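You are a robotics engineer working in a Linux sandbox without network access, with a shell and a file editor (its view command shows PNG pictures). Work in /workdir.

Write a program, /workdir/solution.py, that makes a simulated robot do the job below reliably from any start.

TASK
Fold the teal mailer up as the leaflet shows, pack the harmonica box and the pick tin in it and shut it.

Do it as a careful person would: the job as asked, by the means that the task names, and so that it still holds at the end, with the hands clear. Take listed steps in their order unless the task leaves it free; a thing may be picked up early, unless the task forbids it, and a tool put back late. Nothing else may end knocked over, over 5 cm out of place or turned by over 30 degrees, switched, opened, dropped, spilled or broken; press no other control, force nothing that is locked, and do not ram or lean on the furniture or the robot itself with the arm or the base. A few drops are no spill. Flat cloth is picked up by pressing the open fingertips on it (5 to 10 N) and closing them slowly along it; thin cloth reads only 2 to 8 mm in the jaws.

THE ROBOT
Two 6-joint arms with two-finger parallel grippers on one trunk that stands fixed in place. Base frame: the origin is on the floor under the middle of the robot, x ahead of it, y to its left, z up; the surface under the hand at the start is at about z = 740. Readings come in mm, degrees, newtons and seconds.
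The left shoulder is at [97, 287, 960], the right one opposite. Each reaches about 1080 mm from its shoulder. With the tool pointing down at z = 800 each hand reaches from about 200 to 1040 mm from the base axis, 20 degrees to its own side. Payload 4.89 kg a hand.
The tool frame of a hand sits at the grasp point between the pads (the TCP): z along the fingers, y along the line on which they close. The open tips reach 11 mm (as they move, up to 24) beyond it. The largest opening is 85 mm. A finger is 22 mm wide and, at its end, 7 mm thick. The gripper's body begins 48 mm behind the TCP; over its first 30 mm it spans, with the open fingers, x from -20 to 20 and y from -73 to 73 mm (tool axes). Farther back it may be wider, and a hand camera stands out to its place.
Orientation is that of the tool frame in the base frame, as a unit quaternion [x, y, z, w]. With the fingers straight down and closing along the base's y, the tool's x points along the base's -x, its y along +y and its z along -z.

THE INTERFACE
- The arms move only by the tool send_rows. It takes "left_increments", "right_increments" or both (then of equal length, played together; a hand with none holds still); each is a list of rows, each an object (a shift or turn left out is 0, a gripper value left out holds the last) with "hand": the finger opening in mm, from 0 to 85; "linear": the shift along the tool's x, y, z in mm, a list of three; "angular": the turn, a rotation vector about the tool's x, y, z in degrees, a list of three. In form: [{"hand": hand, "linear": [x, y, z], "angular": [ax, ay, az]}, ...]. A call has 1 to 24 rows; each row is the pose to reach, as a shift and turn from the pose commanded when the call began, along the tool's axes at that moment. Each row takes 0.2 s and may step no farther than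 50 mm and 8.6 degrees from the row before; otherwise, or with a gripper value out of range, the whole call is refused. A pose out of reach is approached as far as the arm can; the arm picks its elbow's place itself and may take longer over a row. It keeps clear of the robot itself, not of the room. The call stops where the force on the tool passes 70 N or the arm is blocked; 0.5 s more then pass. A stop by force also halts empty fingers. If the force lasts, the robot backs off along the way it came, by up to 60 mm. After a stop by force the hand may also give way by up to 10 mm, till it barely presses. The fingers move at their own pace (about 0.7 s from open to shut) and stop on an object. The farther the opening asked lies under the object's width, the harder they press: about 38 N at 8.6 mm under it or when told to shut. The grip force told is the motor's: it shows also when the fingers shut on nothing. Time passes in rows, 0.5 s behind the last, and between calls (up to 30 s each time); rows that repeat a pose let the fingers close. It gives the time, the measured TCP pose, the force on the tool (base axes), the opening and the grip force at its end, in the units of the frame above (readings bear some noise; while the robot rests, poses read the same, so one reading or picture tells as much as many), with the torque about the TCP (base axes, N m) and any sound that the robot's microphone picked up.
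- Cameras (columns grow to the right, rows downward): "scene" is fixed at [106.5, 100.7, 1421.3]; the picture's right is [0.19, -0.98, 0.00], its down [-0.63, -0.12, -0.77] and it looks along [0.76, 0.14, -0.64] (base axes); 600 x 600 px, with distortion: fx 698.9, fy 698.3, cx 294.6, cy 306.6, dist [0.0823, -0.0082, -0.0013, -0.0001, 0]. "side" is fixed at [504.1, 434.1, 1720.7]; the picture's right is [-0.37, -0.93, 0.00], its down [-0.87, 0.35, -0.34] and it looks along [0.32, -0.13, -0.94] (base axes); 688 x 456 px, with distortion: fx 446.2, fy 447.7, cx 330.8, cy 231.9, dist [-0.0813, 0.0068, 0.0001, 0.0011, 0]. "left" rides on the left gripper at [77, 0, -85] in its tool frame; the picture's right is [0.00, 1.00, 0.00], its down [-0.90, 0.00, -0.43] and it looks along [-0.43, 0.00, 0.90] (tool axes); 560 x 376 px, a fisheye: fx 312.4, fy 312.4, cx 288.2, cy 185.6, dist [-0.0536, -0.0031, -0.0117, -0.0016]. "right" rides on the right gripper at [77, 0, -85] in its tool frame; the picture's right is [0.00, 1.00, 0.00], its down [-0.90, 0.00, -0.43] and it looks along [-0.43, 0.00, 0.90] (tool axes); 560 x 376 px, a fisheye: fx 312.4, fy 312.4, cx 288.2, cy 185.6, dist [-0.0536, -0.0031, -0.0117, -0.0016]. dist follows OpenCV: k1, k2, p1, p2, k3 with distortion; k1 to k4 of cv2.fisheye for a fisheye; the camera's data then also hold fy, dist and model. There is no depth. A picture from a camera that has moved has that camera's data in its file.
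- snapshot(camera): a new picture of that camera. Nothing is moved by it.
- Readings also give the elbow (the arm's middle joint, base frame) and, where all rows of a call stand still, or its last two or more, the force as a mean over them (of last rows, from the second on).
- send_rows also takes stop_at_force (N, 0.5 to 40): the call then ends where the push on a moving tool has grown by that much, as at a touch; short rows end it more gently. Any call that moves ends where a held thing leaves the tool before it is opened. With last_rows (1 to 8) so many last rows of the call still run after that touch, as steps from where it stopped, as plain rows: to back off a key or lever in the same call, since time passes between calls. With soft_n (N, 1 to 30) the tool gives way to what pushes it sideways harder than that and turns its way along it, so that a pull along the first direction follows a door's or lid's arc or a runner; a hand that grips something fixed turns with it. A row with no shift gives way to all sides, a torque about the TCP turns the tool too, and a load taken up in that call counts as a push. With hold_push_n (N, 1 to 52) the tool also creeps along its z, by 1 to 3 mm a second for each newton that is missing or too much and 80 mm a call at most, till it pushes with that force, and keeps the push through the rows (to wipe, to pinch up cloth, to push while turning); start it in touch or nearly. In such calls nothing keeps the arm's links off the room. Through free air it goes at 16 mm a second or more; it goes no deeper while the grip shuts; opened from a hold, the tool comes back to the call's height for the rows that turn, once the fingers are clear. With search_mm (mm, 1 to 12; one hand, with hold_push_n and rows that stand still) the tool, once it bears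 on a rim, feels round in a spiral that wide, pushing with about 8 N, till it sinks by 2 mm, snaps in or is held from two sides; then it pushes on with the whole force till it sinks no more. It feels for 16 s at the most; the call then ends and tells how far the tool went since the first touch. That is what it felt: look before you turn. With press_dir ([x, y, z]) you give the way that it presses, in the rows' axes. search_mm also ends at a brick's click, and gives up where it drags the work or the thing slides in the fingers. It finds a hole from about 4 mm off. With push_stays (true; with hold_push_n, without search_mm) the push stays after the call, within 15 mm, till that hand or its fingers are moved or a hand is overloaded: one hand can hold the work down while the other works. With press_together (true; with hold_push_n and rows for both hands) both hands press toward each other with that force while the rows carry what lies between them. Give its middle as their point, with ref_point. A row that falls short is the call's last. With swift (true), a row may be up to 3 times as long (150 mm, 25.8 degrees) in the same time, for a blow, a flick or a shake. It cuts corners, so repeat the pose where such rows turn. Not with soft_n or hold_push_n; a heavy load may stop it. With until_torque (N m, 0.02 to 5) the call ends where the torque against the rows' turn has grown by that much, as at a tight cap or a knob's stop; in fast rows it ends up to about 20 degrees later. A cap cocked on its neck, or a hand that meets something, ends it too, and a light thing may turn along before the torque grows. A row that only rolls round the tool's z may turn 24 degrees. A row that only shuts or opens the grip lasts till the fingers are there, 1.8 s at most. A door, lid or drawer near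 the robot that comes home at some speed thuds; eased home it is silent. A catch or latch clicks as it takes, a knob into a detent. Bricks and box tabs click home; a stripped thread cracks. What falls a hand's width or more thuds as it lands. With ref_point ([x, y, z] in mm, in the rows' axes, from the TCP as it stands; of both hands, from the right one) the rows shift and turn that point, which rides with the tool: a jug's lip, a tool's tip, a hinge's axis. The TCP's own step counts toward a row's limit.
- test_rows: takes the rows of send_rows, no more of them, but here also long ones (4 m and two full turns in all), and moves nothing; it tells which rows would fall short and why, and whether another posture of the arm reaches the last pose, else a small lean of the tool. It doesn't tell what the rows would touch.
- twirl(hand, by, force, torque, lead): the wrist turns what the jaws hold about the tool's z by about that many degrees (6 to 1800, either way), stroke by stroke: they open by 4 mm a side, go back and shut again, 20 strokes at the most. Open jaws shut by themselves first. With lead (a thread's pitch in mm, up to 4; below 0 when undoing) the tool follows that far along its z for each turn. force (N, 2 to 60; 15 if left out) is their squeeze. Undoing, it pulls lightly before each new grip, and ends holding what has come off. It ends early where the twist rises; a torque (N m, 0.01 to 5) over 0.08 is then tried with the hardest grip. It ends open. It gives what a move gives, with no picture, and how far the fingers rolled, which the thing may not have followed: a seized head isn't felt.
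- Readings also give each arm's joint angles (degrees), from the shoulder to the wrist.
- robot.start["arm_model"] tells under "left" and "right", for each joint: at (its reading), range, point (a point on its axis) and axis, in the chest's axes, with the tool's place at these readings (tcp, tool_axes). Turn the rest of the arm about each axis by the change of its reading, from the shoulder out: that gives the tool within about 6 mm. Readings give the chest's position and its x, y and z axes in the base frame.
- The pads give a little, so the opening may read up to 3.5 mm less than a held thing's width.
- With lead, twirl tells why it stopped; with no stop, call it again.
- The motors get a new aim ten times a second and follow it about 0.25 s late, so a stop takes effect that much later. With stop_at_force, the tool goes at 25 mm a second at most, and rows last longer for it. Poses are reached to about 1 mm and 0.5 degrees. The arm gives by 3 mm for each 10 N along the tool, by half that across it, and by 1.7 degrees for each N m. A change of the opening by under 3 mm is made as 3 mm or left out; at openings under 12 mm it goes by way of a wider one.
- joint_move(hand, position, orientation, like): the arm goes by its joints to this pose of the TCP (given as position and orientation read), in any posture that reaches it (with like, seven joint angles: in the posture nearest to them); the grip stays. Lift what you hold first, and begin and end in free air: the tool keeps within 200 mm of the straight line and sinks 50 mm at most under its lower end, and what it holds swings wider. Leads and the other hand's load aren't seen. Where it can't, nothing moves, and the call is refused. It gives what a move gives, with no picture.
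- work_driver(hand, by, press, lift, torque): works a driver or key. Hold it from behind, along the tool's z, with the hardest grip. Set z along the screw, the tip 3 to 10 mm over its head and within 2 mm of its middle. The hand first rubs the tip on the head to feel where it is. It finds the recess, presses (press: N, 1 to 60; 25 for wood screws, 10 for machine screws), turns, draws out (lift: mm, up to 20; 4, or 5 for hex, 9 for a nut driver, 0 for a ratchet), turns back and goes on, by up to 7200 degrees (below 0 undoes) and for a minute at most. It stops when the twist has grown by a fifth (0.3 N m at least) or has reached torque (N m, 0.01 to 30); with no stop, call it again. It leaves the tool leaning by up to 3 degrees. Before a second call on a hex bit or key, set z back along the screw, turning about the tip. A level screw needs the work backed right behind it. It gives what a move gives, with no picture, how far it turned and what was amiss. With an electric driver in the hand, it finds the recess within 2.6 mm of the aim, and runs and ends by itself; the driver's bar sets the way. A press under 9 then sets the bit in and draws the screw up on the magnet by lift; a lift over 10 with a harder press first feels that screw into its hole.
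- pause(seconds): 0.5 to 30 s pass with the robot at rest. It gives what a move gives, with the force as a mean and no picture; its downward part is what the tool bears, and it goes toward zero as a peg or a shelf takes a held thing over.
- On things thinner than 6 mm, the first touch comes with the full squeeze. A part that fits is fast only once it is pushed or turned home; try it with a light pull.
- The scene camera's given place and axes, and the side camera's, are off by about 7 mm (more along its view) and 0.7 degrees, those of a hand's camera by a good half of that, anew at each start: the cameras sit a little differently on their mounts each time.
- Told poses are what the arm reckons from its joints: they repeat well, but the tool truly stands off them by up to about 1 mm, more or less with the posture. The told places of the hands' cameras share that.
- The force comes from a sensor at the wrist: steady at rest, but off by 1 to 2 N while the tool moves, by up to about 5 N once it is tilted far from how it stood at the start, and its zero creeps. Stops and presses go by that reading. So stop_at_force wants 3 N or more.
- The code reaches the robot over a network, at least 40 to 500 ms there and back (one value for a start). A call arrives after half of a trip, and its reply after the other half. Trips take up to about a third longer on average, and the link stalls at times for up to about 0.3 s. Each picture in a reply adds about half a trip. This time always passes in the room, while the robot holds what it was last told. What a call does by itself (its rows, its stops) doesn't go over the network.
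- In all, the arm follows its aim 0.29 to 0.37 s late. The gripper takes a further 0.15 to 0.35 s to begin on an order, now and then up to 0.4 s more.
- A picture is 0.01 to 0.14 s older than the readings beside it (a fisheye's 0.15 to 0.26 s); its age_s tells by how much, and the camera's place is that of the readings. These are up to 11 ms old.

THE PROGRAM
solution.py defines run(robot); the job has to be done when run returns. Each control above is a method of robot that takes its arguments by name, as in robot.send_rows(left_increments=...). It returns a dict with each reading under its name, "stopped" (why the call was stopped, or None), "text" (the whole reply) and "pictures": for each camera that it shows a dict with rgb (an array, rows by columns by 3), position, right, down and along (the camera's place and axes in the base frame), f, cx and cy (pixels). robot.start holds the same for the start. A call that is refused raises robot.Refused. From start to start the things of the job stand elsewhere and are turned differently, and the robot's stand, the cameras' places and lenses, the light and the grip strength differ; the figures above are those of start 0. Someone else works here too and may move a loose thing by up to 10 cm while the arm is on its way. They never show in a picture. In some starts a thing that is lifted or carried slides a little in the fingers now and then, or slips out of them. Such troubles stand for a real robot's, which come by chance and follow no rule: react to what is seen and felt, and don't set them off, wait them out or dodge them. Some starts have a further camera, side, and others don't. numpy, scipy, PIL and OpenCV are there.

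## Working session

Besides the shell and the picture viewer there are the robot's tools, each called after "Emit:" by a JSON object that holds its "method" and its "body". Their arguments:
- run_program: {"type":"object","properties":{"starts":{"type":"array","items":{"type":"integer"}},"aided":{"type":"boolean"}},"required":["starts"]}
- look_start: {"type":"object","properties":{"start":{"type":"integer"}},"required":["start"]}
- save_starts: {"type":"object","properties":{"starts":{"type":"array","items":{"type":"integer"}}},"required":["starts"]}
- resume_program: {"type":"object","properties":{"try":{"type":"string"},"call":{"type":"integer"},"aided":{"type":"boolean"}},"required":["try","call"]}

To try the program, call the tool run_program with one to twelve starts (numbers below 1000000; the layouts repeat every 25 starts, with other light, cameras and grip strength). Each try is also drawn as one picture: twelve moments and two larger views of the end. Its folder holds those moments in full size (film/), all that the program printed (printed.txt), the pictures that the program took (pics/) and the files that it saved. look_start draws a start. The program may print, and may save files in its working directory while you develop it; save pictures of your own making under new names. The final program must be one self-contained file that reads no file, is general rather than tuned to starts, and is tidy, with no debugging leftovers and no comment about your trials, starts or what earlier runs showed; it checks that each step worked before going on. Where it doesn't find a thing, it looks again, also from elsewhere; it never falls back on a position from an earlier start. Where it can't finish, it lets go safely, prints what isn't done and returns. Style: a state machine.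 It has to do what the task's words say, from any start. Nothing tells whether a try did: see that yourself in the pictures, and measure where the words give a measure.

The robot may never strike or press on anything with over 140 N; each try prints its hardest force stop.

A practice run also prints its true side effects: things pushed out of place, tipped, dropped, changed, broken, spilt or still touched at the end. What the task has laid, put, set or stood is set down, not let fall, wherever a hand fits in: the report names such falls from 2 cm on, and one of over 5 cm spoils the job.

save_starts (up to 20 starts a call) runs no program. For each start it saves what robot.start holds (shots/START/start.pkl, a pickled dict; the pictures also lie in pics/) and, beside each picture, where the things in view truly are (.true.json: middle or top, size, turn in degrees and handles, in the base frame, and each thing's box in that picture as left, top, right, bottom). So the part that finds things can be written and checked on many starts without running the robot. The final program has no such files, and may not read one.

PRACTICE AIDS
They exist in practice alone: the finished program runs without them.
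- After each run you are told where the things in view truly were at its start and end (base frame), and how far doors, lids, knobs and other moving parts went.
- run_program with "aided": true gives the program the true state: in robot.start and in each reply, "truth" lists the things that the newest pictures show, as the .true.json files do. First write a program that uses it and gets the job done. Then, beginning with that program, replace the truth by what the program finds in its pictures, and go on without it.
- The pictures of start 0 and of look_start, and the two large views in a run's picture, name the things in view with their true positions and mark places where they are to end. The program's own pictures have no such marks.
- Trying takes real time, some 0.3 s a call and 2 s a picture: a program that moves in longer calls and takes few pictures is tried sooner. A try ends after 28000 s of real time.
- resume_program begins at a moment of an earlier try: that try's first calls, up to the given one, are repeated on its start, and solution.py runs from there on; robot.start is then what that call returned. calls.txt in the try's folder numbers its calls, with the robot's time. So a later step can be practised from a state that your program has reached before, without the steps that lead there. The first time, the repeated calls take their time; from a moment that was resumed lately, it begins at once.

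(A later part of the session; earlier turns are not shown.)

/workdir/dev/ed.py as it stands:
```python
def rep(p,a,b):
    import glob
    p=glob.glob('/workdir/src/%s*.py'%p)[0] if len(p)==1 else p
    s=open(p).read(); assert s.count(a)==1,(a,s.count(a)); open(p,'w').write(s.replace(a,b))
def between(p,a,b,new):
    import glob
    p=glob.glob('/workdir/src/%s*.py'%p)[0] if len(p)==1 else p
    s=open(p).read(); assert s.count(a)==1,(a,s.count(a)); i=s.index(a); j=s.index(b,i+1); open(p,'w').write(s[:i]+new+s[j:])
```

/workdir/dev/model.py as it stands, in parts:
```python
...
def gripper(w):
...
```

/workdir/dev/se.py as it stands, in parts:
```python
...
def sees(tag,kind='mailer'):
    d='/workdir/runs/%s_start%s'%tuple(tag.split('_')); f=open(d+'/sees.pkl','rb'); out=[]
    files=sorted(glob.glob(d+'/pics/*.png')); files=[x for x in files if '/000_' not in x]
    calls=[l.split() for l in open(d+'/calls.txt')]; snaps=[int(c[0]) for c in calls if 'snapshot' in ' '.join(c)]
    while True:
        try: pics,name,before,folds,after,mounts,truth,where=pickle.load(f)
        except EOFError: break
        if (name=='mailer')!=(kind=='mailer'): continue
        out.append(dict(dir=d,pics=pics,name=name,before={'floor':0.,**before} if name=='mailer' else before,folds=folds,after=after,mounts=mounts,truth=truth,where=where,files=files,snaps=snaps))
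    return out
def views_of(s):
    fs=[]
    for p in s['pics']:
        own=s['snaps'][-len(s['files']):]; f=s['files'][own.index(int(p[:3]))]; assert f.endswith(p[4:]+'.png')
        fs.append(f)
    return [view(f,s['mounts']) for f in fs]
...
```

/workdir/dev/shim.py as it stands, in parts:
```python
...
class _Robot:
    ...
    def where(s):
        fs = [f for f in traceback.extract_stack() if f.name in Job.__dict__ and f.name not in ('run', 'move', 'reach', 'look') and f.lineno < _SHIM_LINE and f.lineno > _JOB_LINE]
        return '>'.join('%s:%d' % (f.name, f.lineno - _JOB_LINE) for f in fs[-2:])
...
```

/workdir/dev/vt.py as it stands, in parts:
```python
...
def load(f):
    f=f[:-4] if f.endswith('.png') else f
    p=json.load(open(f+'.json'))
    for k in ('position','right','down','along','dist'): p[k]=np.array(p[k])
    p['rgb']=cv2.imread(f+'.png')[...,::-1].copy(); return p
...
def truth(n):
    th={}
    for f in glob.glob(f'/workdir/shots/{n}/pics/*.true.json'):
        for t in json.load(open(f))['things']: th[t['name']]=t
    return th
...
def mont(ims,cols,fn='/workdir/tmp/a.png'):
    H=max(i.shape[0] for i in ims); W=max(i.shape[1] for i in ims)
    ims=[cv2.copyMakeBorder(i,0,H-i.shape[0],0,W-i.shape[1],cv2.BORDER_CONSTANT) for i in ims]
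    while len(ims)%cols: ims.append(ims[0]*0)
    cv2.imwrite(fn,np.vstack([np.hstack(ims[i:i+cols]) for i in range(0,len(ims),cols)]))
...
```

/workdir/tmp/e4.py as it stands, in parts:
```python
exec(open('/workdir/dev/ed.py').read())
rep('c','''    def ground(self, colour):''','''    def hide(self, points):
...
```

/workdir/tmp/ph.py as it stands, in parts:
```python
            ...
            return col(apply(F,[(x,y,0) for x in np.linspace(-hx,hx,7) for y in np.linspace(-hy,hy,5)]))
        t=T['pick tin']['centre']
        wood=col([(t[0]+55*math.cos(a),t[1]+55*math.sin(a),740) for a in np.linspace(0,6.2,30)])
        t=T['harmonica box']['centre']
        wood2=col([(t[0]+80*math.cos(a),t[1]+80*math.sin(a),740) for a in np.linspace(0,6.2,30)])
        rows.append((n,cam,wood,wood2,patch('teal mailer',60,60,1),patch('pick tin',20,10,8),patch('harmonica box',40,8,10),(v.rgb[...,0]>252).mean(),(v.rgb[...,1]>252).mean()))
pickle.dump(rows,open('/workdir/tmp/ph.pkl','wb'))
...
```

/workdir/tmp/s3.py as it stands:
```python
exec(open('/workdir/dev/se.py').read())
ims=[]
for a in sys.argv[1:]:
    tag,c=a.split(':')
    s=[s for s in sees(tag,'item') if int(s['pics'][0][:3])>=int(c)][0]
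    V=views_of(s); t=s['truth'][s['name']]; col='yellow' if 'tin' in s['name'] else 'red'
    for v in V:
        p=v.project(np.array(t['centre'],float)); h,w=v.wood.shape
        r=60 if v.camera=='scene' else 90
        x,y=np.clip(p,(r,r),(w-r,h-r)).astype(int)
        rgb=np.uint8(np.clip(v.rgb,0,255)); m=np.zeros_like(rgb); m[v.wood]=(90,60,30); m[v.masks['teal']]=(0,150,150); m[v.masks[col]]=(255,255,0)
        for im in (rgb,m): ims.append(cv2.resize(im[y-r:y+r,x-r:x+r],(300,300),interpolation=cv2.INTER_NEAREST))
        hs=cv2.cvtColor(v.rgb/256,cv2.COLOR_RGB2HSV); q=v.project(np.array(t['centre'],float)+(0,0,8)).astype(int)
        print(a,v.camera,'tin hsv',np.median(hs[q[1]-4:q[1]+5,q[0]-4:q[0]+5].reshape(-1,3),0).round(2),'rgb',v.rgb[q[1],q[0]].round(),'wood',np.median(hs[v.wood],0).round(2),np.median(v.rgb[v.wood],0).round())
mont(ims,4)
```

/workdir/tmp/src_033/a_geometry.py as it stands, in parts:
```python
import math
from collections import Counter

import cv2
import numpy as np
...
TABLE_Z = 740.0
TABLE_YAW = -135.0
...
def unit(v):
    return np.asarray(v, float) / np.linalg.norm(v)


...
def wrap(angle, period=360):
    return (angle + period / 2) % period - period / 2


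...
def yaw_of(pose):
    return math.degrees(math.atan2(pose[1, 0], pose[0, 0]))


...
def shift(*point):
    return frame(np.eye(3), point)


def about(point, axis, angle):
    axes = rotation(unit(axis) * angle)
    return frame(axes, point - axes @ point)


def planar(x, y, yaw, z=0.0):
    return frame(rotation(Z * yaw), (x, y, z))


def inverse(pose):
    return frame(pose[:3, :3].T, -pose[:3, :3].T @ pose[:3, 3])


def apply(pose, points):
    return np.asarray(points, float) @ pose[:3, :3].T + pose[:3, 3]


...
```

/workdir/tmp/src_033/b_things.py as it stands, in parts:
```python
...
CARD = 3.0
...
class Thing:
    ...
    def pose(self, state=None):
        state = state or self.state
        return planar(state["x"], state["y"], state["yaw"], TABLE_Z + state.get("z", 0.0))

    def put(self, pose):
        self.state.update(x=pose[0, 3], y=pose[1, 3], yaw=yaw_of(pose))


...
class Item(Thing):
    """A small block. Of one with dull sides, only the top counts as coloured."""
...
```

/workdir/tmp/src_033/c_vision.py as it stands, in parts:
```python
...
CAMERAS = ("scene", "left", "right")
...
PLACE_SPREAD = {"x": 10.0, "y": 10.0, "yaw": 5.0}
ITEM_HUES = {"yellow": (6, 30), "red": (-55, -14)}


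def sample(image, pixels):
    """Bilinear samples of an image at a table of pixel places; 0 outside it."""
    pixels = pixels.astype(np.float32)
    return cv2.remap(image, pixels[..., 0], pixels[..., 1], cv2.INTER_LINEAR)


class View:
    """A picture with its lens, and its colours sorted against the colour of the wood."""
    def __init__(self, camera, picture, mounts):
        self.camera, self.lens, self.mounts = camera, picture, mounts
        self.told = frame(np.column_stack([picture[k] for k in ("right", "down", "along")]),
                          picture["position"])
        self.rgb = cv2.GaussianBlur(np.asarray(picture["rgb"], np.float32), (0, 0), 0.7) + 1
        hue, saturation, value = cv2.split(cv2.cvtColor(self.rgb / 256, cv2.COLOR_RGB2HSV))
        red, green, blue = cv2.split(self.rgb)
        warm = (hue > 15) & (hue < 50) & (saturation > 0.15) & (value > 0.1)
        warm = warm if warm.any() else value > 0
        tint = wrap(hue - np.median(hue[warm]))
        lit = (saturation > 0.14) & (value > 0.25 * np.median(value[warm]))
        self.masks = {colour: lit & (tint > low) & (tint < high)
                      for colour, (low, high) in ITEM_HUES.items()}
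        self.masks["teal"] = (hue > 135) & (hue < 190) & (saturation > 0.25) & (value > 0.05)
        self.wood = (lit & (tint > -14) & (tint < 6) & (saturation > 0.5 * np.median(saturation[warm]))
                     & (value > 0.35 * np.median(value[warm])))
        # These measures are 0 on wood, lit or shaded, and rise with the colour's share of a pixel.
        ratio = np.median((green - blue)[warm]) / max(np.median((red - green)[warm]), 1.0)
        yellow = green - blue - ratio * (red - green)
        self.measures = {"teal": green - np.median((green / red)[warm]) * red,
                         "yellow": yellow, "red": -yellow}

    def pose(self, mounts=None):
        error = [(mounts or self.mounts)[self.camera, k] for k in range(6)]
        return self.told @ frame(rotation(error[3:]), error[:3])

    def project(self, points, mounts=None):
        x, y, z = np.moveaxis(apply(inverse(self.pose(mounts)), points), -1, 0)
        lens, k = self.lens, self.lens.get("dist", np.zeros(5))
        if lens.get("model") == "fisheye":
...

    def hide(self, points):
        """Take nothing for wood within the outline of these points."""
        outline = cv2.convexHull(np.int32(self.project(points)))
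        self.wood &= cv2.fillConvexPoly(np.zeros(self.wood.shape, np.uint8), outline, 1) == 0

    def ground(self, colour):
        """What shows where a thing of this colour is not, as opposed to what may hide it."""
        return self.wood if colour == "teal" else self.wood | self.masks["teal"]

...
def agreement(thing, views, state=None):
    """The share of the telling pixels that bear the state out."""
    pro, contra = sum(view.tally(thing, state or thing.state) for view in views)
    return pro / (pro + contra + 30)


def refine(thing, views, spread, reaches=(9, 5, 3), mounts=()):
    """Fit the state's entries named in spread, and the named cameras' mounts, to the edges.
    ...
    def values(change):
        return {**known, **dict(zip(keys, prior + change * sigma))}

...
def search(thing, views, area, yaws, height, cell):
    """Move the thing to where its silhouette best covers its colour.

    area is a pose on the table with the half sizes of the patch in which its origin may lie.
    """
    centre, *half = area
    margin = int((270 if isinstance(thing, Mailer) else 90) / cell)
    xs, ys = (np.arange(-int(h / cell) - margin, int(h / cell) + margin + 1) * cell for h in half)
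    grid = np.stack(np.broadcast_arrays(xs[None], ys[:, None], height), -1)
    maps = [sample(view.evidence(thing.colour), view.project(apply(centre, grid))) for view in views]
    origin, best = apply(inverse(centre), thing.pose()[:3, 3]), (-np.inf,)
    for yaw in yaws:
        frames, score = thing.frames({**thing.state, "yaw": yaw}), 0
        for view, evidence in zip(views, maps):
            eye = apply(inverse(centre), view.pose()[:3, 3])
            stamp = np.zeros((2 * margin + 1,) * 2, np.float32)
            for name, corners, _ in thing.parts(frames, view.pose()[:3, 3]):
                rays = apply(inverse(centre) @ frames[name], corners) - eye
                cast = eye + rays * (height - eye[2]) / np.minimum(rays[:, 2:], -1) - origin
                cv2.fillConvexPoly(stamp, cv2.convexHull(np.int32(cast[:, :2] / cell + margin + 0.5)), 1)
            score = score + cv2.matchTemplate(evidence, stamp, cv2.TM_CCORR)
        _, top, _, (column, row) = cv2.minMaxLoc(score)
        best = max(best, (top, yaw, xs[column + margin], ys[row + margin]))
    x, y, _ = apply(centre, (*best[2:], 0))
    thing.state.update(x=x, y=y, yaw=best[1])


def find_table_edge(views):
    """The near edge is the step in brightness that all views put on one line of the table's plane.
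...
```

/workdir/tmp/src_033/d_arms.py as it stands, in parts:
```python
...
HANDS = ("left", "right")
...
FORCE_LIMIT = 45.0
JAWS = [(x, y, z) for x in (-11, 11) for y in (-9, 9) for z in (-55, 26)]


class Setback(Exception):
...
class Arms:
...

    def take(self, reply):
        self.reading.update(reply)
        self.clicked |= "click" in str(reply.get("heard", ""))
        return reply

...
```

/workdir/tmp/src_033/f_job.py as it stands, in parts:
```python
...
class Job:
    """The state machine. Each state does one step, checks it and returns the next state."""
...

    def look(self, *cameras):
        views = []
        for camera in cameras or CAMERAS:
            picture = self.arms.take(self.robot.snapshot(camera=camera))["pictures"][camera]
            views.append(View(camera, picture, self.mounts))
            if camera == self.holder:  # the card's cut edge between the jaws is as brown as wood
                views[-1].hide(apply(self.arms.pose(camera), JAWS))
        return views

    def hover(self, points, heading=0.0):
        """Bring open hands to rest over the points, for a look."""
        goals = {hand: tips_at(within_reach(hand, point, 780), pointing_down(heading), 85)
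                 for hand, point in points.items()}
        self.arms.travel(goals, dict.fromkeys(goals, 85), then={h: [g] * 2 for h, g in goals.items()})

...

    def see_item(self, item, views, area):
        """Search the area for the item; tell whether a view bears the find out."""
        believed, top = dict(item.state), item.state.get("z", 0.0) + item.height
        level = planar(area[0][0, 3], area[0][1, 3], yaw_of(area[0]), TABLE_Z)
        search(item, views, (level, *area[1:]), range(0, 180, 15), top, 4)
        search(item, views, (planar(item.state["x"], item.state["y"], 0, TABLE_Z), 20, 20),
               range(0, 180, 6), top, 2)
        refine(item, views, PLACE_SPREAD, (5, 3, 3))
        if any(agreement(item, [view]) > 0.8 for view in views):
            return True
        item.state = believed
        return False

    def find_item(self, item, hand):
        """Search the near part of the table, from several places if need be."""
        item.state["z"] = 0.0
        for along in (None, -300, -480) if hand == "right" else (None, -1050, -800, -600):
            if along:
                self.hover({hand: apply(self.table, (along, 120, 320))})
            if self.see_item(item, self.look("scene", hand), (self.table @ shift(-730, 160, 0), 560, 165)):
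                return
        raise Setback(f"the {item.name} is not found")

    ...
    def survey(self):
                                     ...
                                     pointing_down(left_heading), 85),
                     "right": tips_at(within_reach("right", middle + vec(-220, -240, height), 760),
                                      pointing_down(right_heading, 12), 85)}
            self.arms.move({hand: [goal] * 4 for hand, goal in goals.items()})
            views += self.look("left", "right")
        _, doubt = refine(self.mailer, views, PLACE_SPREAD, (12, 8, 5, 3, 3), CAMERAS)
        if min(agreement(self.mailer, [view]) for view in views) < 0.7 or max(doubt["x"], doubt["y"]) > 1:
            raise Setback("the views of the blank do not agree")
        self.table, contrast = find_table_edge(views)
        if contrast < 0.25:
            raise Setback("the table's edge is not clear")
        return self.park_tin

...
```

```bash
cd /workdir && python3 - <<'E'
import pickle,numpy as np,pprint
s=pickle.load(open('shots/134/start.pkl','rb'))
m=s['arm_model']['left']; pprint.pprint({k:m[k] for k in('at','axis','point','tcp')},width=200); print(s['left_elbow'],s['chest position'])
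E
sed -n 1,25p dev/build.py; head -5 runs/033_start134/calls.txt | cut -c1-200; grep -n "joint\|arm_model\|elbow" dev/mk.py | head
```

```text
{'at': [-29.95, -13.38, 0.01, 119.5, 106.11, 90.01, -29.95],
 'axis': [[0.0, 0.0, -1.0], [-0.4992, 0.8665, 0.0], [0.0, 0.0, 0.0], [-0.4992, 0.8665, 0.0], [0.4992, -0.8665, 0.0], [0.8665, 0.4992, -0.0003], [0.0003, 0.0, 1.0]],
 'point': [[60.0, 420.0, 0.0], [128.9, 300.4, 0.0], [128.9, 300.4, 0.0], [-21.7, 364.9, 413.5], [304.6, 552.8, 304.6], [368.0, 442.8, 304.6], [454.6, 492.7, 204.6]],
 'tcp': [454.6, 492.7, 62.5]}
[-22.2, 365.1, 1373.1] [0.0, -0.0, 960.1]
"""build.py final | dev [stop=STATE] [resume=runs/NNN_startS:CALL]"""
import sys,glob,re,base64,os
parts=[open(f).read() for f in sorted(glob.glob('/workdir/src/*.py'))]
src=''.join(parts)
def dev(args):
    job=parts[-1]; states=re.findall(r'    def (\w+)\(self\):',job[job.index('# ---- states'):])
    s=src+open('/workdir/dev/shim.py').read()+'\n_STATES=%r\n_JOB_LINE=%d\n_SHIM_LINE=%d\n'%(states,''.join(parts[:-1]).count('\n'),src.count('\n'))
    for a in args:
        k,v=a.split('=')
        if k=='stop': s+='STOP_AT=%r\n'%(v if ',' not in v else (v.split(',')[0],int(v.split(',')[1])),)
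        if k=='fine': s+='FINE=%r\n'%v
        if k=='attempts': s+='ATTEMPTS=%s\n'%v
        if k=='resume':
            d,c=v.split(':'); s+='RESUME.append((%d,%r))\n'%(int(c),base64.b64encode(open('/workdir/%s/state_%03d.pkl'%(d,int(c)),'rb').read()))
    return s
if __name__=='__main__':
    s=src if sys.argv[1]=='final' else dev(sys.argv[2:]); compile(s,'solution.py','exec'); open('/workdir/solution.py','w').write(s); print(sys.argv[1],s.count('\n'),'lines')
1 0.2 s snapshot
2 0.7 s snapshot
3 1.0 s snapshot
4 5.1 s send_rows
5 5.3 s snapshot
```

```bash
cd /workdir && python3 - <<'E'
exec(open('dev/ed.py').read())
between('c','        hue, saturation, value = cv2.split(cv2.cvtColor(self.rgb / 256','    def pose(self, mounts=None):','''        red, green, blue = cv2.split(self.rgb)
        hue, saturation, value = shades(red, green, blue)
        warm = (hue > 15) & (hue < 50) & (saturation > 0.15) & (value > 0.1) & (red < FULL)
        warm = warm if warm.any() else value > 0
        warmth = max(np.median((green - blue)[warm]), 1.0)
        ratio = warmth / max(np.median((red - green)[warm]), 1.0)
        # Overexposed wood runs out of red first, which would make it look yellow.
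        burnt = (red >= FULL) & (green < FULL) & (green - blue < 1.45 * warmth)
        red = np.where(burnt, np.maximum(red, green + (green - blue) / ratio), red)
        hue, saturation, value = shades(red, green, blue)
        tint = wrap(hue - np.median(hue[warm]))
        lit = (saturation > 0.14) & (value > 0.25 * np.median(value[warm]))
        self.masks = {colour: lit & (tint > low) & (tint < high)
                      for colour, (low, high) in ITEM_HUES.items()}
        self.masks["teal"] = (hue > 135) & (hue < 190) & (saturation > 0.25) & (value > 0.05)
        self.wood = (lit & (tint > -14) & (tint < 6) & (saturation > 0.5 * np.median(saturation[warm]))
                     & (value > 0.35 * np.median(value[warm])))
        # These measures are 0 on wood, lit or shaded, and rise with the colour's share of a pixel.
        yellow = green - blue - ratio * (red - green)
        self.measures = {"teal": green - np.median((green / red)[warm]) * red,
                         "yellow": yellow, "red": -yellow}

''')
rep('c','''ITEM_HUES = {"yellow": (6, 30), "red": (-55, -14)}
''','''ITEM_HUES = {"yellow": (6, 30), "red": (-55, -14)}
FULL = 251.0


def shades(red, green, blue):
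    """Hue, saturation and value."""
    return cv2.split(cv2.cvtColor(np.float32(np.dstack([red, green, blue])) / 256, cv2.COLOR_RGB2HSV))
''')
between('c','    def hide(self, points):','    def ground(self, colour):','''    def hide(self, points):
        """Take no notice of what shows within the outline of these points."""
        outline = cv2.convexHull(np.int32(self.project(points)))
        clear = cv2.fillConvexPoly(np.zeros(self.wood.shape, np.uint8), outline, 1) == 0
        for mask in (self.wood, *self.masks.values()):
            mask &= clear

''')
rep('d','''JAWS = [(x, y, z) for x in (-11, 11) for y in (-9, 9) for z in (-55, 26)]
''','''JAWS = [(x, y, z) for x in (-11, 11) for y in (-9, 9) for z in (-55, 26)]
BALL = np.array([unit(way) for way in product((-1, 0, 1), repeat=3) if any(way)])
''')
rep('a','from collections import Counter\n','from collections import Counter\nfrom itertools import product\n')
rep('d','''    def take(self, reply):
''','''    def links(self, hand):
        """Clouds of points that each enclose a piece of the arm, from its shoulder to its gripper."""
        model, motion, joints = self.reading["arm_model"][hand], shift(*self.reading["chest position"]), []
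        turns = np.subtract(self.reading[hand + "_joint angles"], model["at"])
        for point, axis, turn in zip(model["point"], model["axis"], turns):
            joints.append(apply(motion, point))
            motion = motion @ about(point, axis, turn) if any(axis) else motion
        base, shoulder, _, elbow, *wrist = joints
        chain = [shoulder, elbow + shoulder - base, elbow, *wrist, apply(self.pose(hand), (0, 0, -160))]
        for start, end, radius in zip(chain, chain[1:], (95, 95, 80, 78, 75, 65)):
            for near, far in ((0, 0.5), (0.5, 1)):
                yield np.vstack([start + part * (end - start) + radius * BALL for part in (near, far)])

    def take(self, reply):
''')
between('f','    def look(self, *cameras):','    def hover(','''    def look(self, *cameras):
        """Take pictures, and hide the arms and a held wall's cut edge, which look much like wood."""
        views = []
        for camera in cameras or CAMERAS:
            picture = self.arms.take(self.robot.snapshot(camera=camera))["pictures"][camera]
            views.append(View(camera, picture, self.mounts))
            hidden = [link for hand in HANDS if hand != camera for link in self.arms.links(hand)]
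            for points in hidden + ([apply(self.arms.pose(camera), JAWS)] if camera == self.holder else []):
                views[-1].hide(points)
        return views

''')
E
cat > tmp/s5.py <<'E'
exec(open('/workdir/dev/se.py').read())
import os
class Rb:
    def __init__(s,n): s.start=pickle.load(open(f'/workdir/shots/{n}/start.pkl','rb'))
    def snapshot(s,camera): return s.start
def pairv(v,sc):
    rgb=np.uint8(np.clip(v.rgb,0,255)); m=np.zeros_like(rgb); m[v.wood]=(110,70,30); m[v.masks['teal']]=(0,150,150); m[v.masks['yellow']]=(255,255,0); m[v.masks['red']]=(255,0,0)
    return [cv2.resize(np.ascontiguousarray(i[...,::-1]),None,fx=sc,fy=sc,interpolation=cv2.INTER_AREA) for i in (rgb,m)]
if __name__=='__main__':
    ims=[]
    for a in sys.argv[1:]:
        n,c=a.split(':'); ims+=pairv(Job(Rb(n)).look(c)[0],0.55)
    mont(ims,4)
E
python3 tmp/s5.py 134:scene 260:scene 296:scene 201:scene 124:right 257:left 202:left 203:right
```

```text
(no output)
```

View /workdir/tmp/a.png

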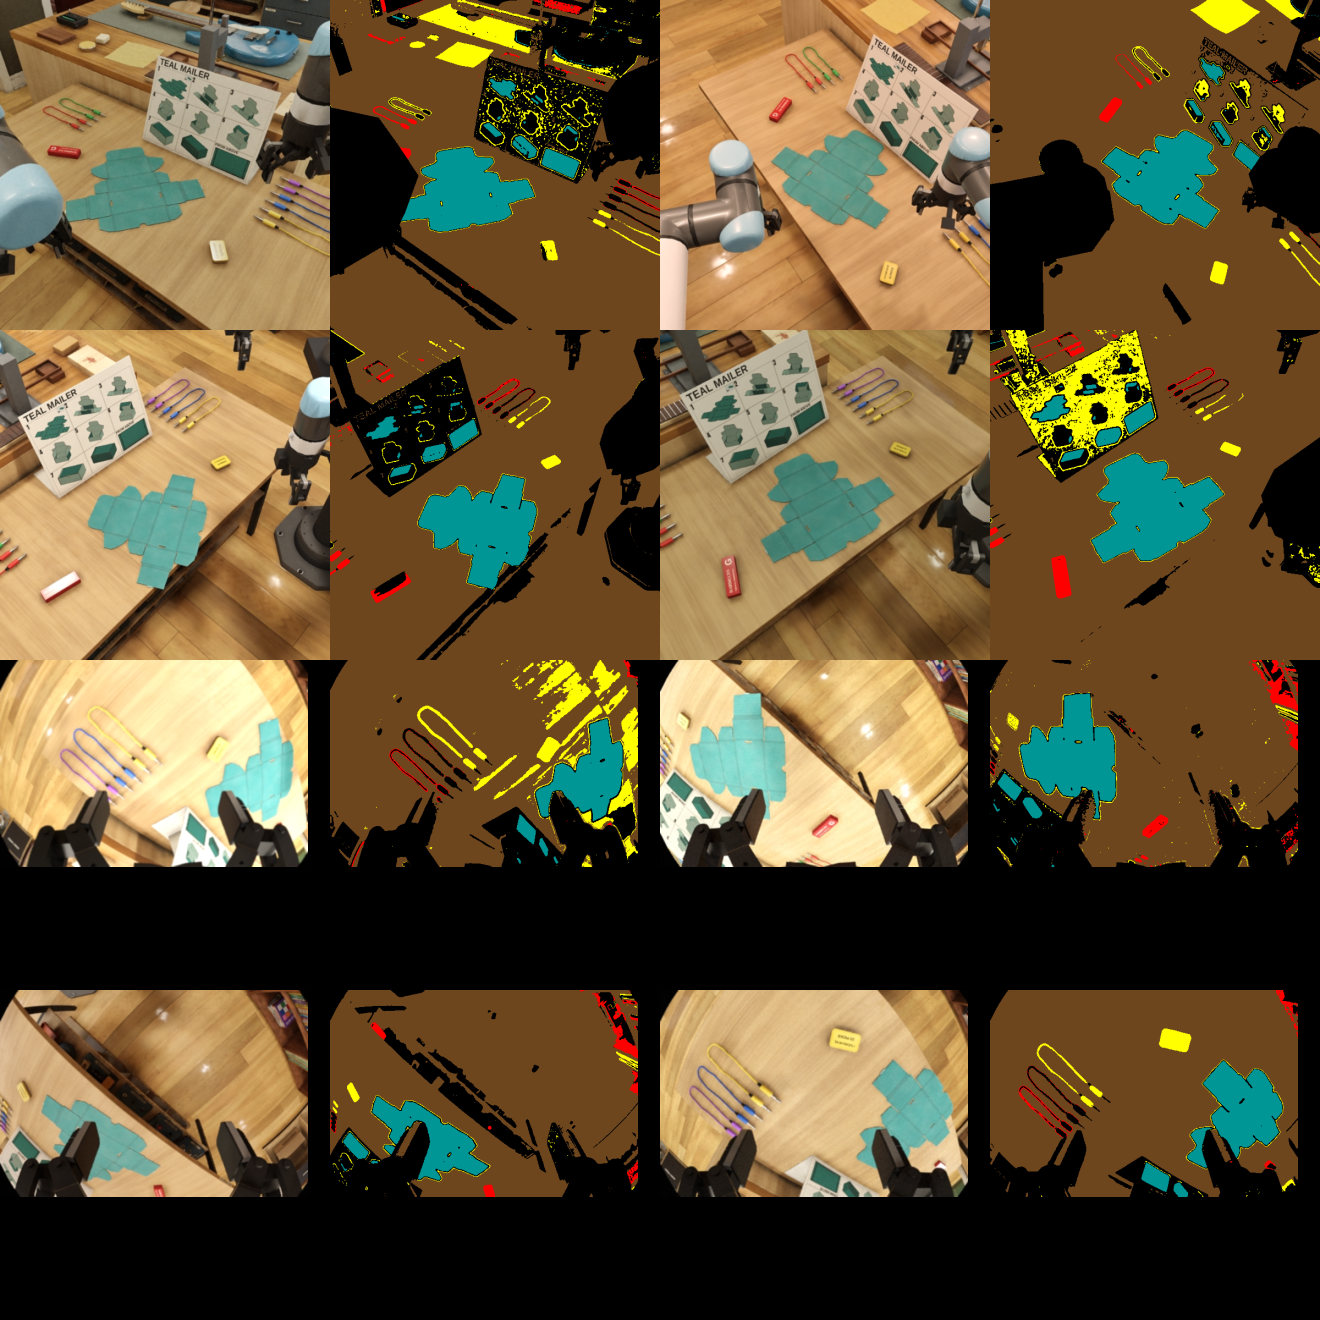

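```bash
cd /workdir && python3 - <<'E'
exec(open('dev/ed.py').read())
rep('c','''        # Overexposed wood runs out of red first, which would make it look yellow.
        burnt = (red >= FULL) & (green < FULL) & (green - blue < 1.45 * warmth)
''','''        # Overexposed wood runs out of red, which would make it look yellow, and then out of green.
        burnt = (red >= FULL) & (green - blue < 1.45 * warmth)
''')
rep('c','''        lit = (saturation > 0.14) & (value > 0.25 * np.median(value[warm]))
''','''        lit = (saturation > 0.14) & (value > 0.25 * np.median(value[warm])) & ~(burnt & (green >= FULL))
''')
between('f','    def see_item(self, item, views, area):','    def find_item(','''    def see_item(self, item, views, area):
        """Search the area for the item, view by view; tell whether one bears the find out."""
        believed, top = dict(item.state), item.state.get("z", 0.0) + item.height
        level = planar(area[0][0, 3], area[0][1, 3], yaw_of(area[0]), TABLE_Z)
        for view in views:
            search(item, [view], (level, *area[1:]), range(0, 180, 15), top, 4)
            search(item, [view], (planar(item.state["x"], item.state["y"], 0, TABLE_Z), 20, 20),
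                   range(0, 180, 6), top, 2)
            refine(item, [view], PLACE_SPREAD, (5, 3, 3))
            if agreement(item, [view]) > 0.8:
                return True
            item.state = dict(believed)
        return False

''')
rep('f','self.see_item(item, self.look("scene", hand), (self.table','self.see_item(item, self.look(hand, "scene"), (self.table')
E
cat > tmp/it.py <<'E'
# replay all item sightings of the runs
exec(open('/workdir/dev/se.py').read())
import os
from multiprocessing import Pool
def one(d):
    tag=d.split('/')[-1].replace('_start','_'); out=[]
    try: S=sees(tag,'item')
    except Exception as e: return []
    for s in S:
        if s['name'] not in s['truth']: continue
        try: V=views_of(s)
        except Exception: continue
        V=sorted(V,key=lambda v:v.camera=='scene')
        j=Job.__new__(Job)
        it=Item("pick tin","yellow",(61,39,17),4,False) if 'tin' in s['name'] else Item("harmonica box","red",(108,33,21),.5,True)
        for v in V:
            it.state=dict(s['before']); ok=j.see_item(it,[v],s['folds'][0]); t=s['truth'][s['name']]
            e=apply(inverse(it.pose()),t['centre'])[:2]
            out.append((tag,s['pics'][0],s['name'],v.camera,s['where'].split('>')[-1].split(':')[0],ok,agreement(it,[v]),e,wrap(t['yaw']-it.state['yaw'],180)))
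    return out
D=[d for d in sorted(glob.glob('/workdir/runs/0[23]*_start*')) if os.path.exists(d+'/sees.pkl')]
R=sum(Pool(4).map(one,D),[])
from collections import defaultdict
G=defaultdict(list)
for r in R: G[r[2],r[4],r[3]].append(r)
for k,g in G.items():
    ok=[r for r in g if r[5]]
    print(k,len(ok),'/',len(g),'agree',np.round(np.percentile([r[6] for r in ok],[0,10,50]),2).tolist() if ok else '','maxerr',np.abs([r[7] for r in ok]).max(0) if ok else '','yaw %.1f'%max([abs(r[8]) for r in ok]+[0]))
    if k[2]!='scene': print('    missed',[(r[0],r[1][:3]) for r in g if not r[5]][:14])
    print('    off',[(r[0],r[1][:3],r[7].round().tolist(),round(r[8]),round(r[6],2)) for r in ok if np.abs(r[7]).max()>(8 if k[1]=='find_item' else 3) or abs(r[8])>5][:8])
E
nproc; python3 tmp/it.py
```

```text
2
('pick tin', 'find_item', 'right') 55 / 71 agree [0.81, 0.91, 0.97] maxerr [1.8 2.3] yaw 3.2
    missed [('025_13', '191'), ('030_0', '010'), ('030_0', '151'), ('030_15', '154'), ('030_17', '199'), ('030_23', '157'), ('030_29', '158'), ('030_35', '159'), ('030_6', '164'), ('030_8', '166'), ('033_124', '010'), ('033_124', '040'), ('033_124', '055'), ('033_124', '059')]
    off []
('pick tin', 'find_item', 'scene') 52 / 71 agree [0.81, 0.85, 0.88] maxerr [10.4 12.7] yaw 89.0
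    off [('030_0', '151', [-10.0, 13.0], 89, np.float64(0.97)), ('030_35', '010', [-0.0, -2.0], -6, np.float64(0.87))]
('pick tin', 'approach', 'right') 54 / 57 agree [0.88, 0.93, 0.99] maxerr [2.  2.6] yaw 3.6
    missed [('031_116', '013'), ('033_124', '029'), ('033_124', '058')]
    off []
('pick tin', 'pack', 'right') 9 / 9 agree [0.88, 0.9, 0.92] maxerr [2.9 2.6] yaw 3.4
    missed []
    off []
('harmonica box', 'find_item', 'left') 13 / 19 agree [0.84, 0.89, 0.97] maxerr [2.1 7.1] yaw 12.4
    missed [('025_13', '209'), ('025_13', '219'), ('030_17', '214'), ('030_29', '173'), ('030_35', '174'), ('030_6', '179')]
    off [('030_23', '175', [0.0, -7.0], -12, np.float64(0.84)), ('030_8', '181', [1.0, -3.0], 10, np.float64(0.89))]
('harmonica box', 'find_item', 'scene') 17 / 19 agree [0.96, 0.97, 0.98] maxerr [3.1 2.7] yaw 1.3
    off []
('harmonica box', 'approach', 'left') 18 / 18 agree [0.98, 0.98, 0.99] maxerr [2.7 2.4] yaw 0.5
    missed []
    off []
('harmonica box', 'pack', 'left') 9 / 9 agree [0.95, 0.96, 0.97] maxerr [2.9 1.3] yaw 1.1
    missed []
    off []
('pick tin', 'park_tin', 'right') 18 / 21 agree [0.89, 0.95, 0.99] maxerr [3.  1.3] yaw 1.4
    missed [('033_124', '050'), ('033_124', '069'), ('033_124', '084')]
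    off [('031_116', '020', [3.0, -0.0], 0, np.float64(0.9))]
```

```bash
cd /workdir && sed -i 's/for im in (rgb,m): ims.append(cv2.resize(im\[y-r:y+r,x-r:x+r\]/for im in (rgb,m): ims.append(cv2.resize(np.ascontiguousarray(im[y-r:y+r,x-r:x+r,::-1])/; s/    for v in V:/    for v in V[-1:]:/; s/(300,300)/(240,240)/; s/mont(ims,4)/mont(ims,6)/' tmp/s3.py && python3 tmp/s3.py 031_116:13 033_124:29 033_124:58 033_124:50 033_124:69 033_124:84 030_0:151 030_15:154 030_0:10 030_23:175 030_8:181 030_6:179
```

```text
031_116:13 right tin hsv [55.2  0.3  1. ] rgb [256. 250. 189.] wood [35.4  0.4  0.9] [227. 188. 134.]
033_124:29 right tin hsv [59.   0.1  1. ] rgb [256. 256. 242.] wood [35.1  0.4  1. ] [245. 203. 144.]
033_124:58 right tin hsv [58.2  0.1  1. ] rgb [256. 255. 221.] wood [34.8  0.4  0.9] [233. 190. 130.]
033_124:50 right tin hsv [59.5  0.1  1. ] rgb [256. 256. 229.] wood [32.7  0.4  0.6] [149. 106.  64.]
033_124:69 right tin hsv [59.   0.1  1. ] rgb [256. 256. 227.] wood [34.9  0.4  0.9] [233. 191. 131.]
033_124:84 right tin hsv [59.7  0.1  1. ] rgb [256. 255. 226.] wood [32.8  0.4  0.6] [151. 108.  65.]
030_0:151 right tin hsv [34.6  0.6  0.3] rgb [84. 62. 35.] wood [39.4  0.4  0.7] [187. 160. 109.]
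030_15:154 right tin hsv [34.8  0.5  0.4] rgb [113.  89.  57.] wood [38.5  0.4  0.7] [184. 160. 114.]
030_0:10 right tin hsv [60.5  0.   1. ] rgb [256. 256. 248.] wood [39.6  0.4  0.9] [225. 196. 141.]
030_23:175 left tin hsv [38.4  0.2  0.1] rgb [15. 14. 13.] wood [38.3  0.4  0.8] [192. 166. 119.]
030_8:181 left tin hsv [6.4 0.5 0.4] rgb [145.  91.  85.] wood [35.   0.4  0.7] [182. 150. 103.]
030_6:179 left tin hsv [25.6  0.4  0.1] rgb [20. 15. 12.] wood [33.4  0.4  0.7] [189. 150. 101.]
```

View /workdir/tmp/a.png

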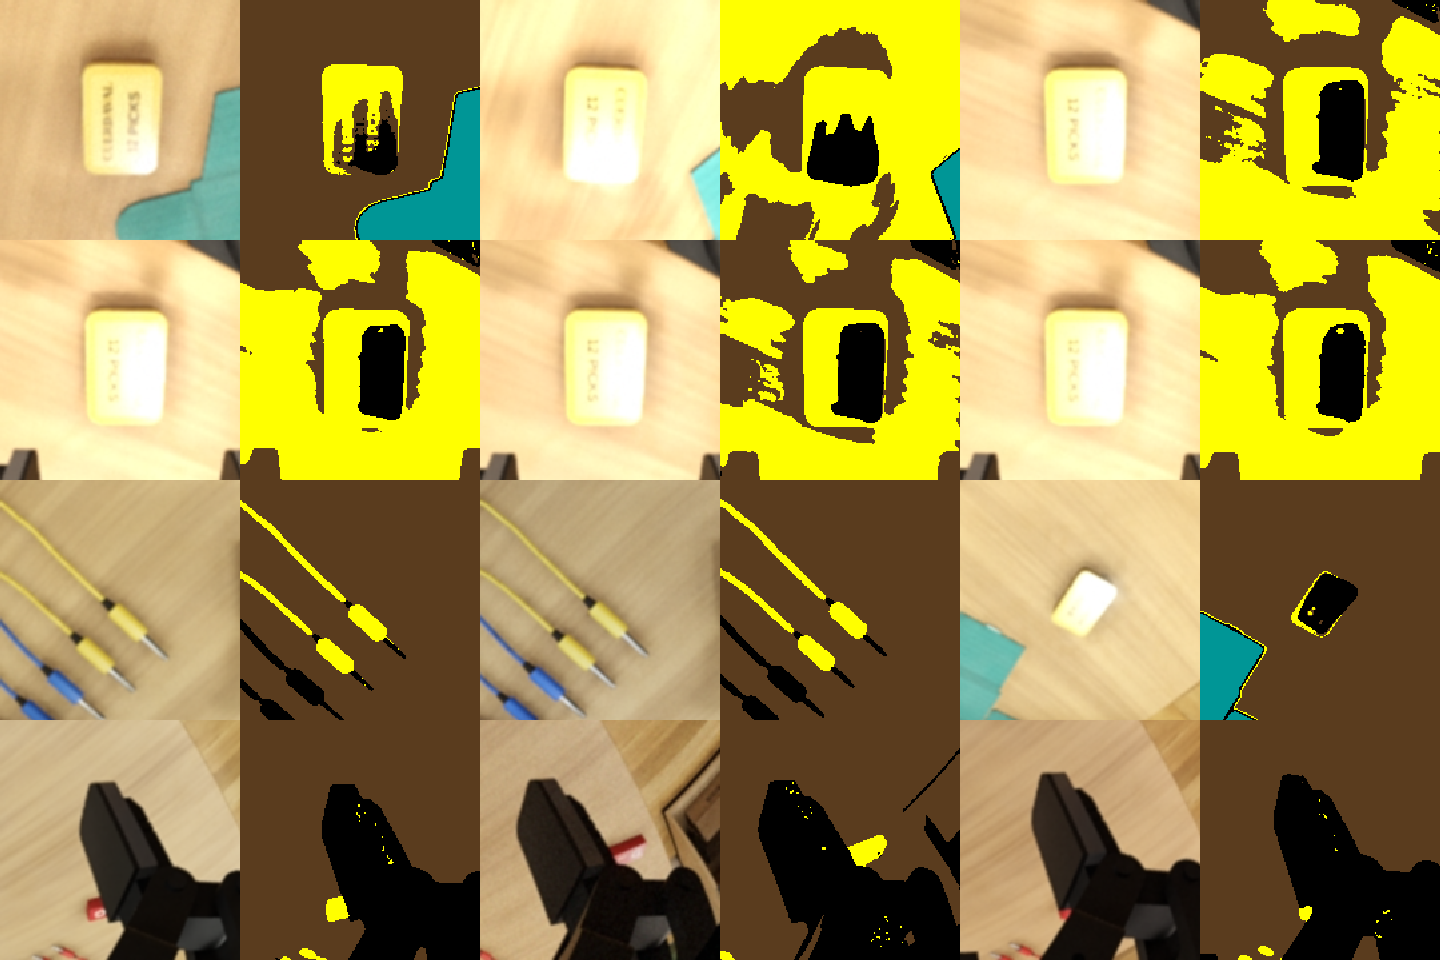

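```bash
cd /workdir && python3 - <<'E'
exec(open('dev/ed.py').read())
between('c','        warm = (hue > 15) & (hue < 50)','        self.masks["teal"] =','''        warm = (hue > 15) & (hue < 55) & (saturation > 0.15) & (value > 0.1)
        warm = warm if warm.any() else value > 0
        true = warm & (red < FULL) if (warm & (red < FULL)).any() else warm
        ratio = max(np.median((green - blue)[true]), 1.0) / max(np.median((red - green)[true]), 1.0)
        # Overexposed wood runs out of red, which would make it look yellow. The items glare.
        bright = green >= min(FULL, 1.25 * np.median(green[warm]))
        burnt = (red >= FULL) & ~bright & (green - blue < 1.45 * np.median((green - blue)[warm]))
        red = np.where(burnt, np.maximum(red, green + (green - blue) / ratio), red)
        hue, saturation, value = shades(red, green, blue)
        tint = wrap(hue - np.median(hue[warm]))
        lit = (saturation > 0.14) & (value > 0.25 * np.median(value[warm]))
        self.masks = {colour: np.where(lit, (tint > low) & (tint < high), bright)
                      for colour, (low, high) in ITEM_HUES.items()}
''')
E
python3 tmp/it.py;  python3 tmp/s3.py 031_116:13 033_124:29 033_124:58 033_124:50 033_124:10 033_124:40 033_134:10 033_124:55 030_0:10 >/dev/null
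```

```text
('pick tin', 'find_item', 'right') 51 / 71 agree [0.92, 0.96, 0.97] maxerr [3.2 1.6] yaw 2.3
    missed [('025_13', '191'), ('030_0', '151'), ('030_15', '154'), ('030_17', '199'), ('030_23', '157'), ('030_29', '158'), ('030_35', '159'), ('030_6', '164'), ('030_8', '166'), ('033_124', '010'), ('033_124', '018'), ('033_124', '022'), ('033_124', '026'), ('033_124', '030')]
    off []
('pick tin', 'find_item', 'scene') 51 / 71 agree [0.81, 0.85, 0.89] maxerr [10.4 12.7] yaw 89.1
    off [('030_0', '151', [-10.0, 13.0], 89, np.float64(0.97)), ('030_35', '010', [-0.0, -2.0], -6, np.float64(0.87))]
('pick tin', 'approach', 'right') 57 / 57 agree [0.93, 0.95, 0.99] maxerr [3.2 2.6] yaw 1.4
    missed []
    off [('031_116', '013', [-3.0, 0.0], 0, np.float64(0.99))]
('pick tin', 'pack', 'right') 9 / 9 agree [0.88, 0.9, 0.92] maxerr [2.9 2.6] yaw 3.4
    missed []
    off []
('harmonica box', 'find_item', 'left') 13 / 19 agree [0.84, 0.89, 0.97] maxerr [2.1 7.1] yaw 12.4
    missed [('025_13', '209'), ('025_13', '219'), ('030_17', '214'), ('030_29', '173'), ('030_35', '174'), ('030_6', '179')]
    off [('030_23', '175', [0.0, -7.0], -12, np.float64(0.84)), ('030_8', '181', [0.0, -3.0], 9, np.float64(0.89))]
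('harmonica box', 'find_item', 'scene') 14 / 19 agree [0.84, 0.92, 0.98] maxerr [320.7 109.9] yaw 42.0
    off [('025_13', '209', [321.0, -49.0], -42, np.float64(0.9)), ('030_23', '175', [-136.0, -110.0], -7, np.float64(0.84))]
('harmonica box', 'approach', 'left') 18 / 18 agree [0.98, 0.98, 0.99] maxerr [2.7 2.4] yaw 0.5
    missed []
    off []
('harmonica box', 'pack', 'left') 9 / 9 agree [0.95, 0.96, 0.97] maxerr [2.9 1.4] yaw 1.1
    missed []
    off []
('pick tin', 'park_tin', 'right') 19 / 21 agree [0.94, 0.97, 0.99] maxerr [3.  1.5] yaw 1.4
    missed [('033_124', '050'), ('033_124', '084')]
    off [('031_116', '020', [3.0, -0.0], 0, np.float64(0.99))]
```

View /workdir/tmp/a.png

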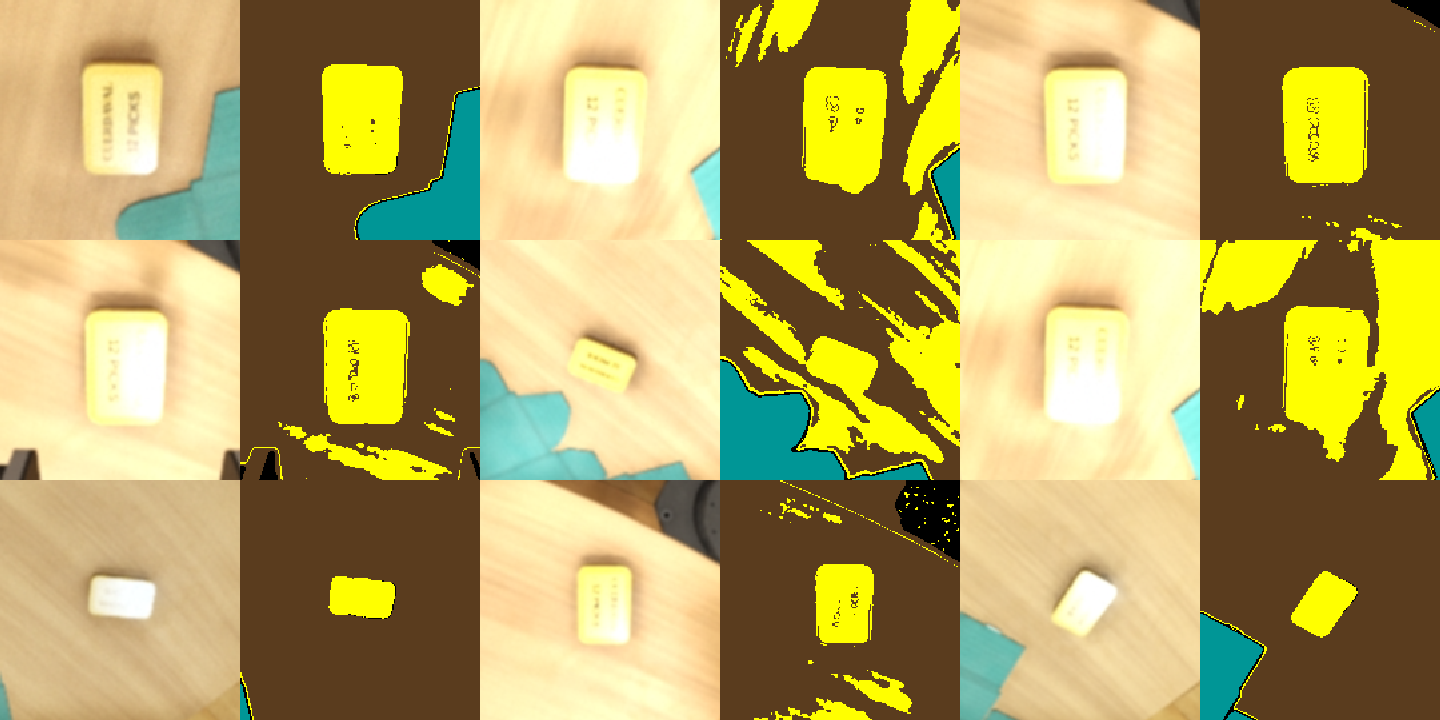

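```bash
cd /workdir && python3 - <<'E'
exec(open('dev/ed.py').read())
rep('c','''        bright = green >= min(FULL, 1.25 * np.median(green[warm]))
''','''        around = cv2.medianBlur(np.uint8(np.where(warm, green, np.median(green[warm])) - 1), 151)
        bright = green > np.minimum(1.15 * around, 0.25 * around + 192)
''')
rep('c','''            score = score + cv2.matchTemplate(evidence, stamp, cv2.TM_CCORR)
''','''            if isinstance(thing, Item):  # an item's colour has to end where the item does
                stamp -= 0.4 * (cv2.dilate(stamp, np.ones((5, 5), np.uint8)) - stamp)
            score = score + cv2.matchTemplate(evidence, stamp, cv2.TM_CCORR)
''')
E
python3 tmp/it.py;  python3 tmp/s3.py 031_116:13 033_124:29 033_124:58 033_124:50 033_124:10 033_124:40 033_134:10 033_124:55 030_0:10 >/dev/null
cat > tmp/sh.py <<'E'
# all saved starts: survey's first fit, then the items from each camera
exec(open('/workdir/tmp/s5.py').read().split("if __name__")[0])
from multiprocessing import Pool
def one(n):
    T=truth(n); j=Job(Rb(n)); t0=time.process_time(); V=j.look(); dt=time.process_time()-t0
    area=(planar(750,280,TABLE_YAW,TABLE_Z),500,240); j.mailer.put(area[0])
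    search(j.mailer,V,area,range(0,360,8),CARD,6); refine(j.mailer,V,PLACE_SPREAD,(16,10,6,3),CAMERAS)
    a=agreement(j.mailer,V); e=err(j.mailer,T['teal mailer']); j.table,con=find_table_edge(V)
    out=[]
    for it in (j.tin,j.harmonica):
        for v in V:
            it.state=dict(x=0.,y=0.,yaw=0.,z=0.); ok=j.see_item(it,[v],(j.table@shift(-730,160,0),560,165))
            out.append((it.name,v.camera,ok,np.abs(err(it,T[it.name])[:2]).max() if ok else 0))
    return n,a,min(agreement(j.mailer,[v]) for v in V),e,con,(j.table[0,3]-j.table[1,3])/2**.5,out,dt
R=Pool(2).map(one,sorted(int(x) for x in os.listdir('/workdir/shots')))
print('agree',sorted((round(r[1],2),r[0]) for r in R)[:5]); print('minview',sorted((round(r[2],2),r[0]) for r in R)[:6])
print('err',np.abs([r[3] for r in R]).max(0)); print('contrast',sorted((round(r[4],2),r[0],round(r[5])) for r in R)[:6],'look s',np.mean([r[7] for r in R]))
for k in range(6):
    o=[(r[0],)+r[6][k] for r in R]; print(o[0][1:3],sum(x[3] for x in o),'/',len(o),'false',[(x[0],round(x[4])) for x in o if x[4]>25])
E
python3 tmp/sh.py | sed 's/np.float64//g'
```

```text
('pick tin', 'find_item', 'right') 60 / 71 agree [0.89, 0.94, 0.97] maxerr [3.2 1.9] yaw 2.3
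    missed [('025_13', '191'), ('030_0', '151'), ('030_15', '154'), ('030_17', '199'), ('030_23', '157'), ('030_29', '158'), ('030_35', '159'), ('030_6', '164'), ('030_8', '166'), ('033_124', '010'), ('033_124', '040')]
    off []
('pick tin', 'find_item', 'scene') 53 / 71 agree [0.81, 0.85, 0.89] maxerr [634.4 282.4] yaw 51.4
    off [('030_23', '160', [-634.0, -282.0], 51, np.float64(0.84))]
('pick tin', 'approach', 'right') 57 / 57 agree [0.92, 0.96, 0.99] maxerr [3.2 2.6] yaw 1.3
    missed []
    off [('031_116', '013', [-3.0, 0.0], 0, np.float64(0.99))]
('pick tin', 'pack', 'right') 9 / 9 agree [0.9, 0.91, 0.93] maxerr [1.4 2.7] yaw 4.2
    missed []
    off []
('harmonica box', 'find_item', 'left') 13 / 19 agree [0.87, 0.89, 0.97] maxerr [2.1 2.2] yaw 5.0
    missed [('025_13', '209'), ('025_13', '219'), ('030_17', '214'), ('030_29', '173'), ('030_35', '174'), ('030_6', '179')]
    off []
('harmonica box', 'find_item', 'scene') 19 / 19 agree [0.82, 0.88, 0.98] maxerr [315.7 154.6] yaw 36.0
    off [('025_13', '209', [316.0, -15.0], -36, np.float64(0.88)), ('030_23', '175', [-132.0, -155.0], 17, np.float64(0.89))]
('harmonica box', 'approach', 'left') 18 / 18 agree [0.98, 0.98, 0.99] maxerr [2.7 2.4] yaw 0.5
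    missed []
    off []
('harmonica box', 'pack', 'left') 9 / 9 agree [0.95, 0.97, 0.97] maxerr [2.9 1.3] yaw 1.2
    missed []
    off []
('pick tin', 'park_tin', 'right') 21 / 21 agree [0.9, 0.95, 0.99] maxerr [3. 2.] yaw 1.2
    missed []
    off [('031_116', '020', [3.0, -0.0], 1, np.float64(0.99))]
agree [((0.96), 8), ((0.96), 27), ((0.96), 33), ((0.96), 208), ((0.96), 220)]
minview [((0.89), 8), ((0.89), 244), ((0.9), 233), ((0.91), 24), ((0.91), 33), ((0.91), 220)]
err [6.2 7.6 0.9]
contrast [((0.18), 263, 163), ((0.34), 241, 161), ((0.6), 275, 211), ((0.65), 255, 157), ((0.73), 256, 213), ((0.74), 25, 215)] look s 0.14810855550000004
('pick tin', 'scene') 139 / 140 false []
('pick tin', 'left') 138 / 140 false []
('pick tin', 'right') 138 / 140 false []
('harmonica box', 'scene') 138 / 140 false [(134, 50)]
('harmonica box', 'left') 95 / 140 false []
('harmonica box', 'right') 37 / 140 false []
```

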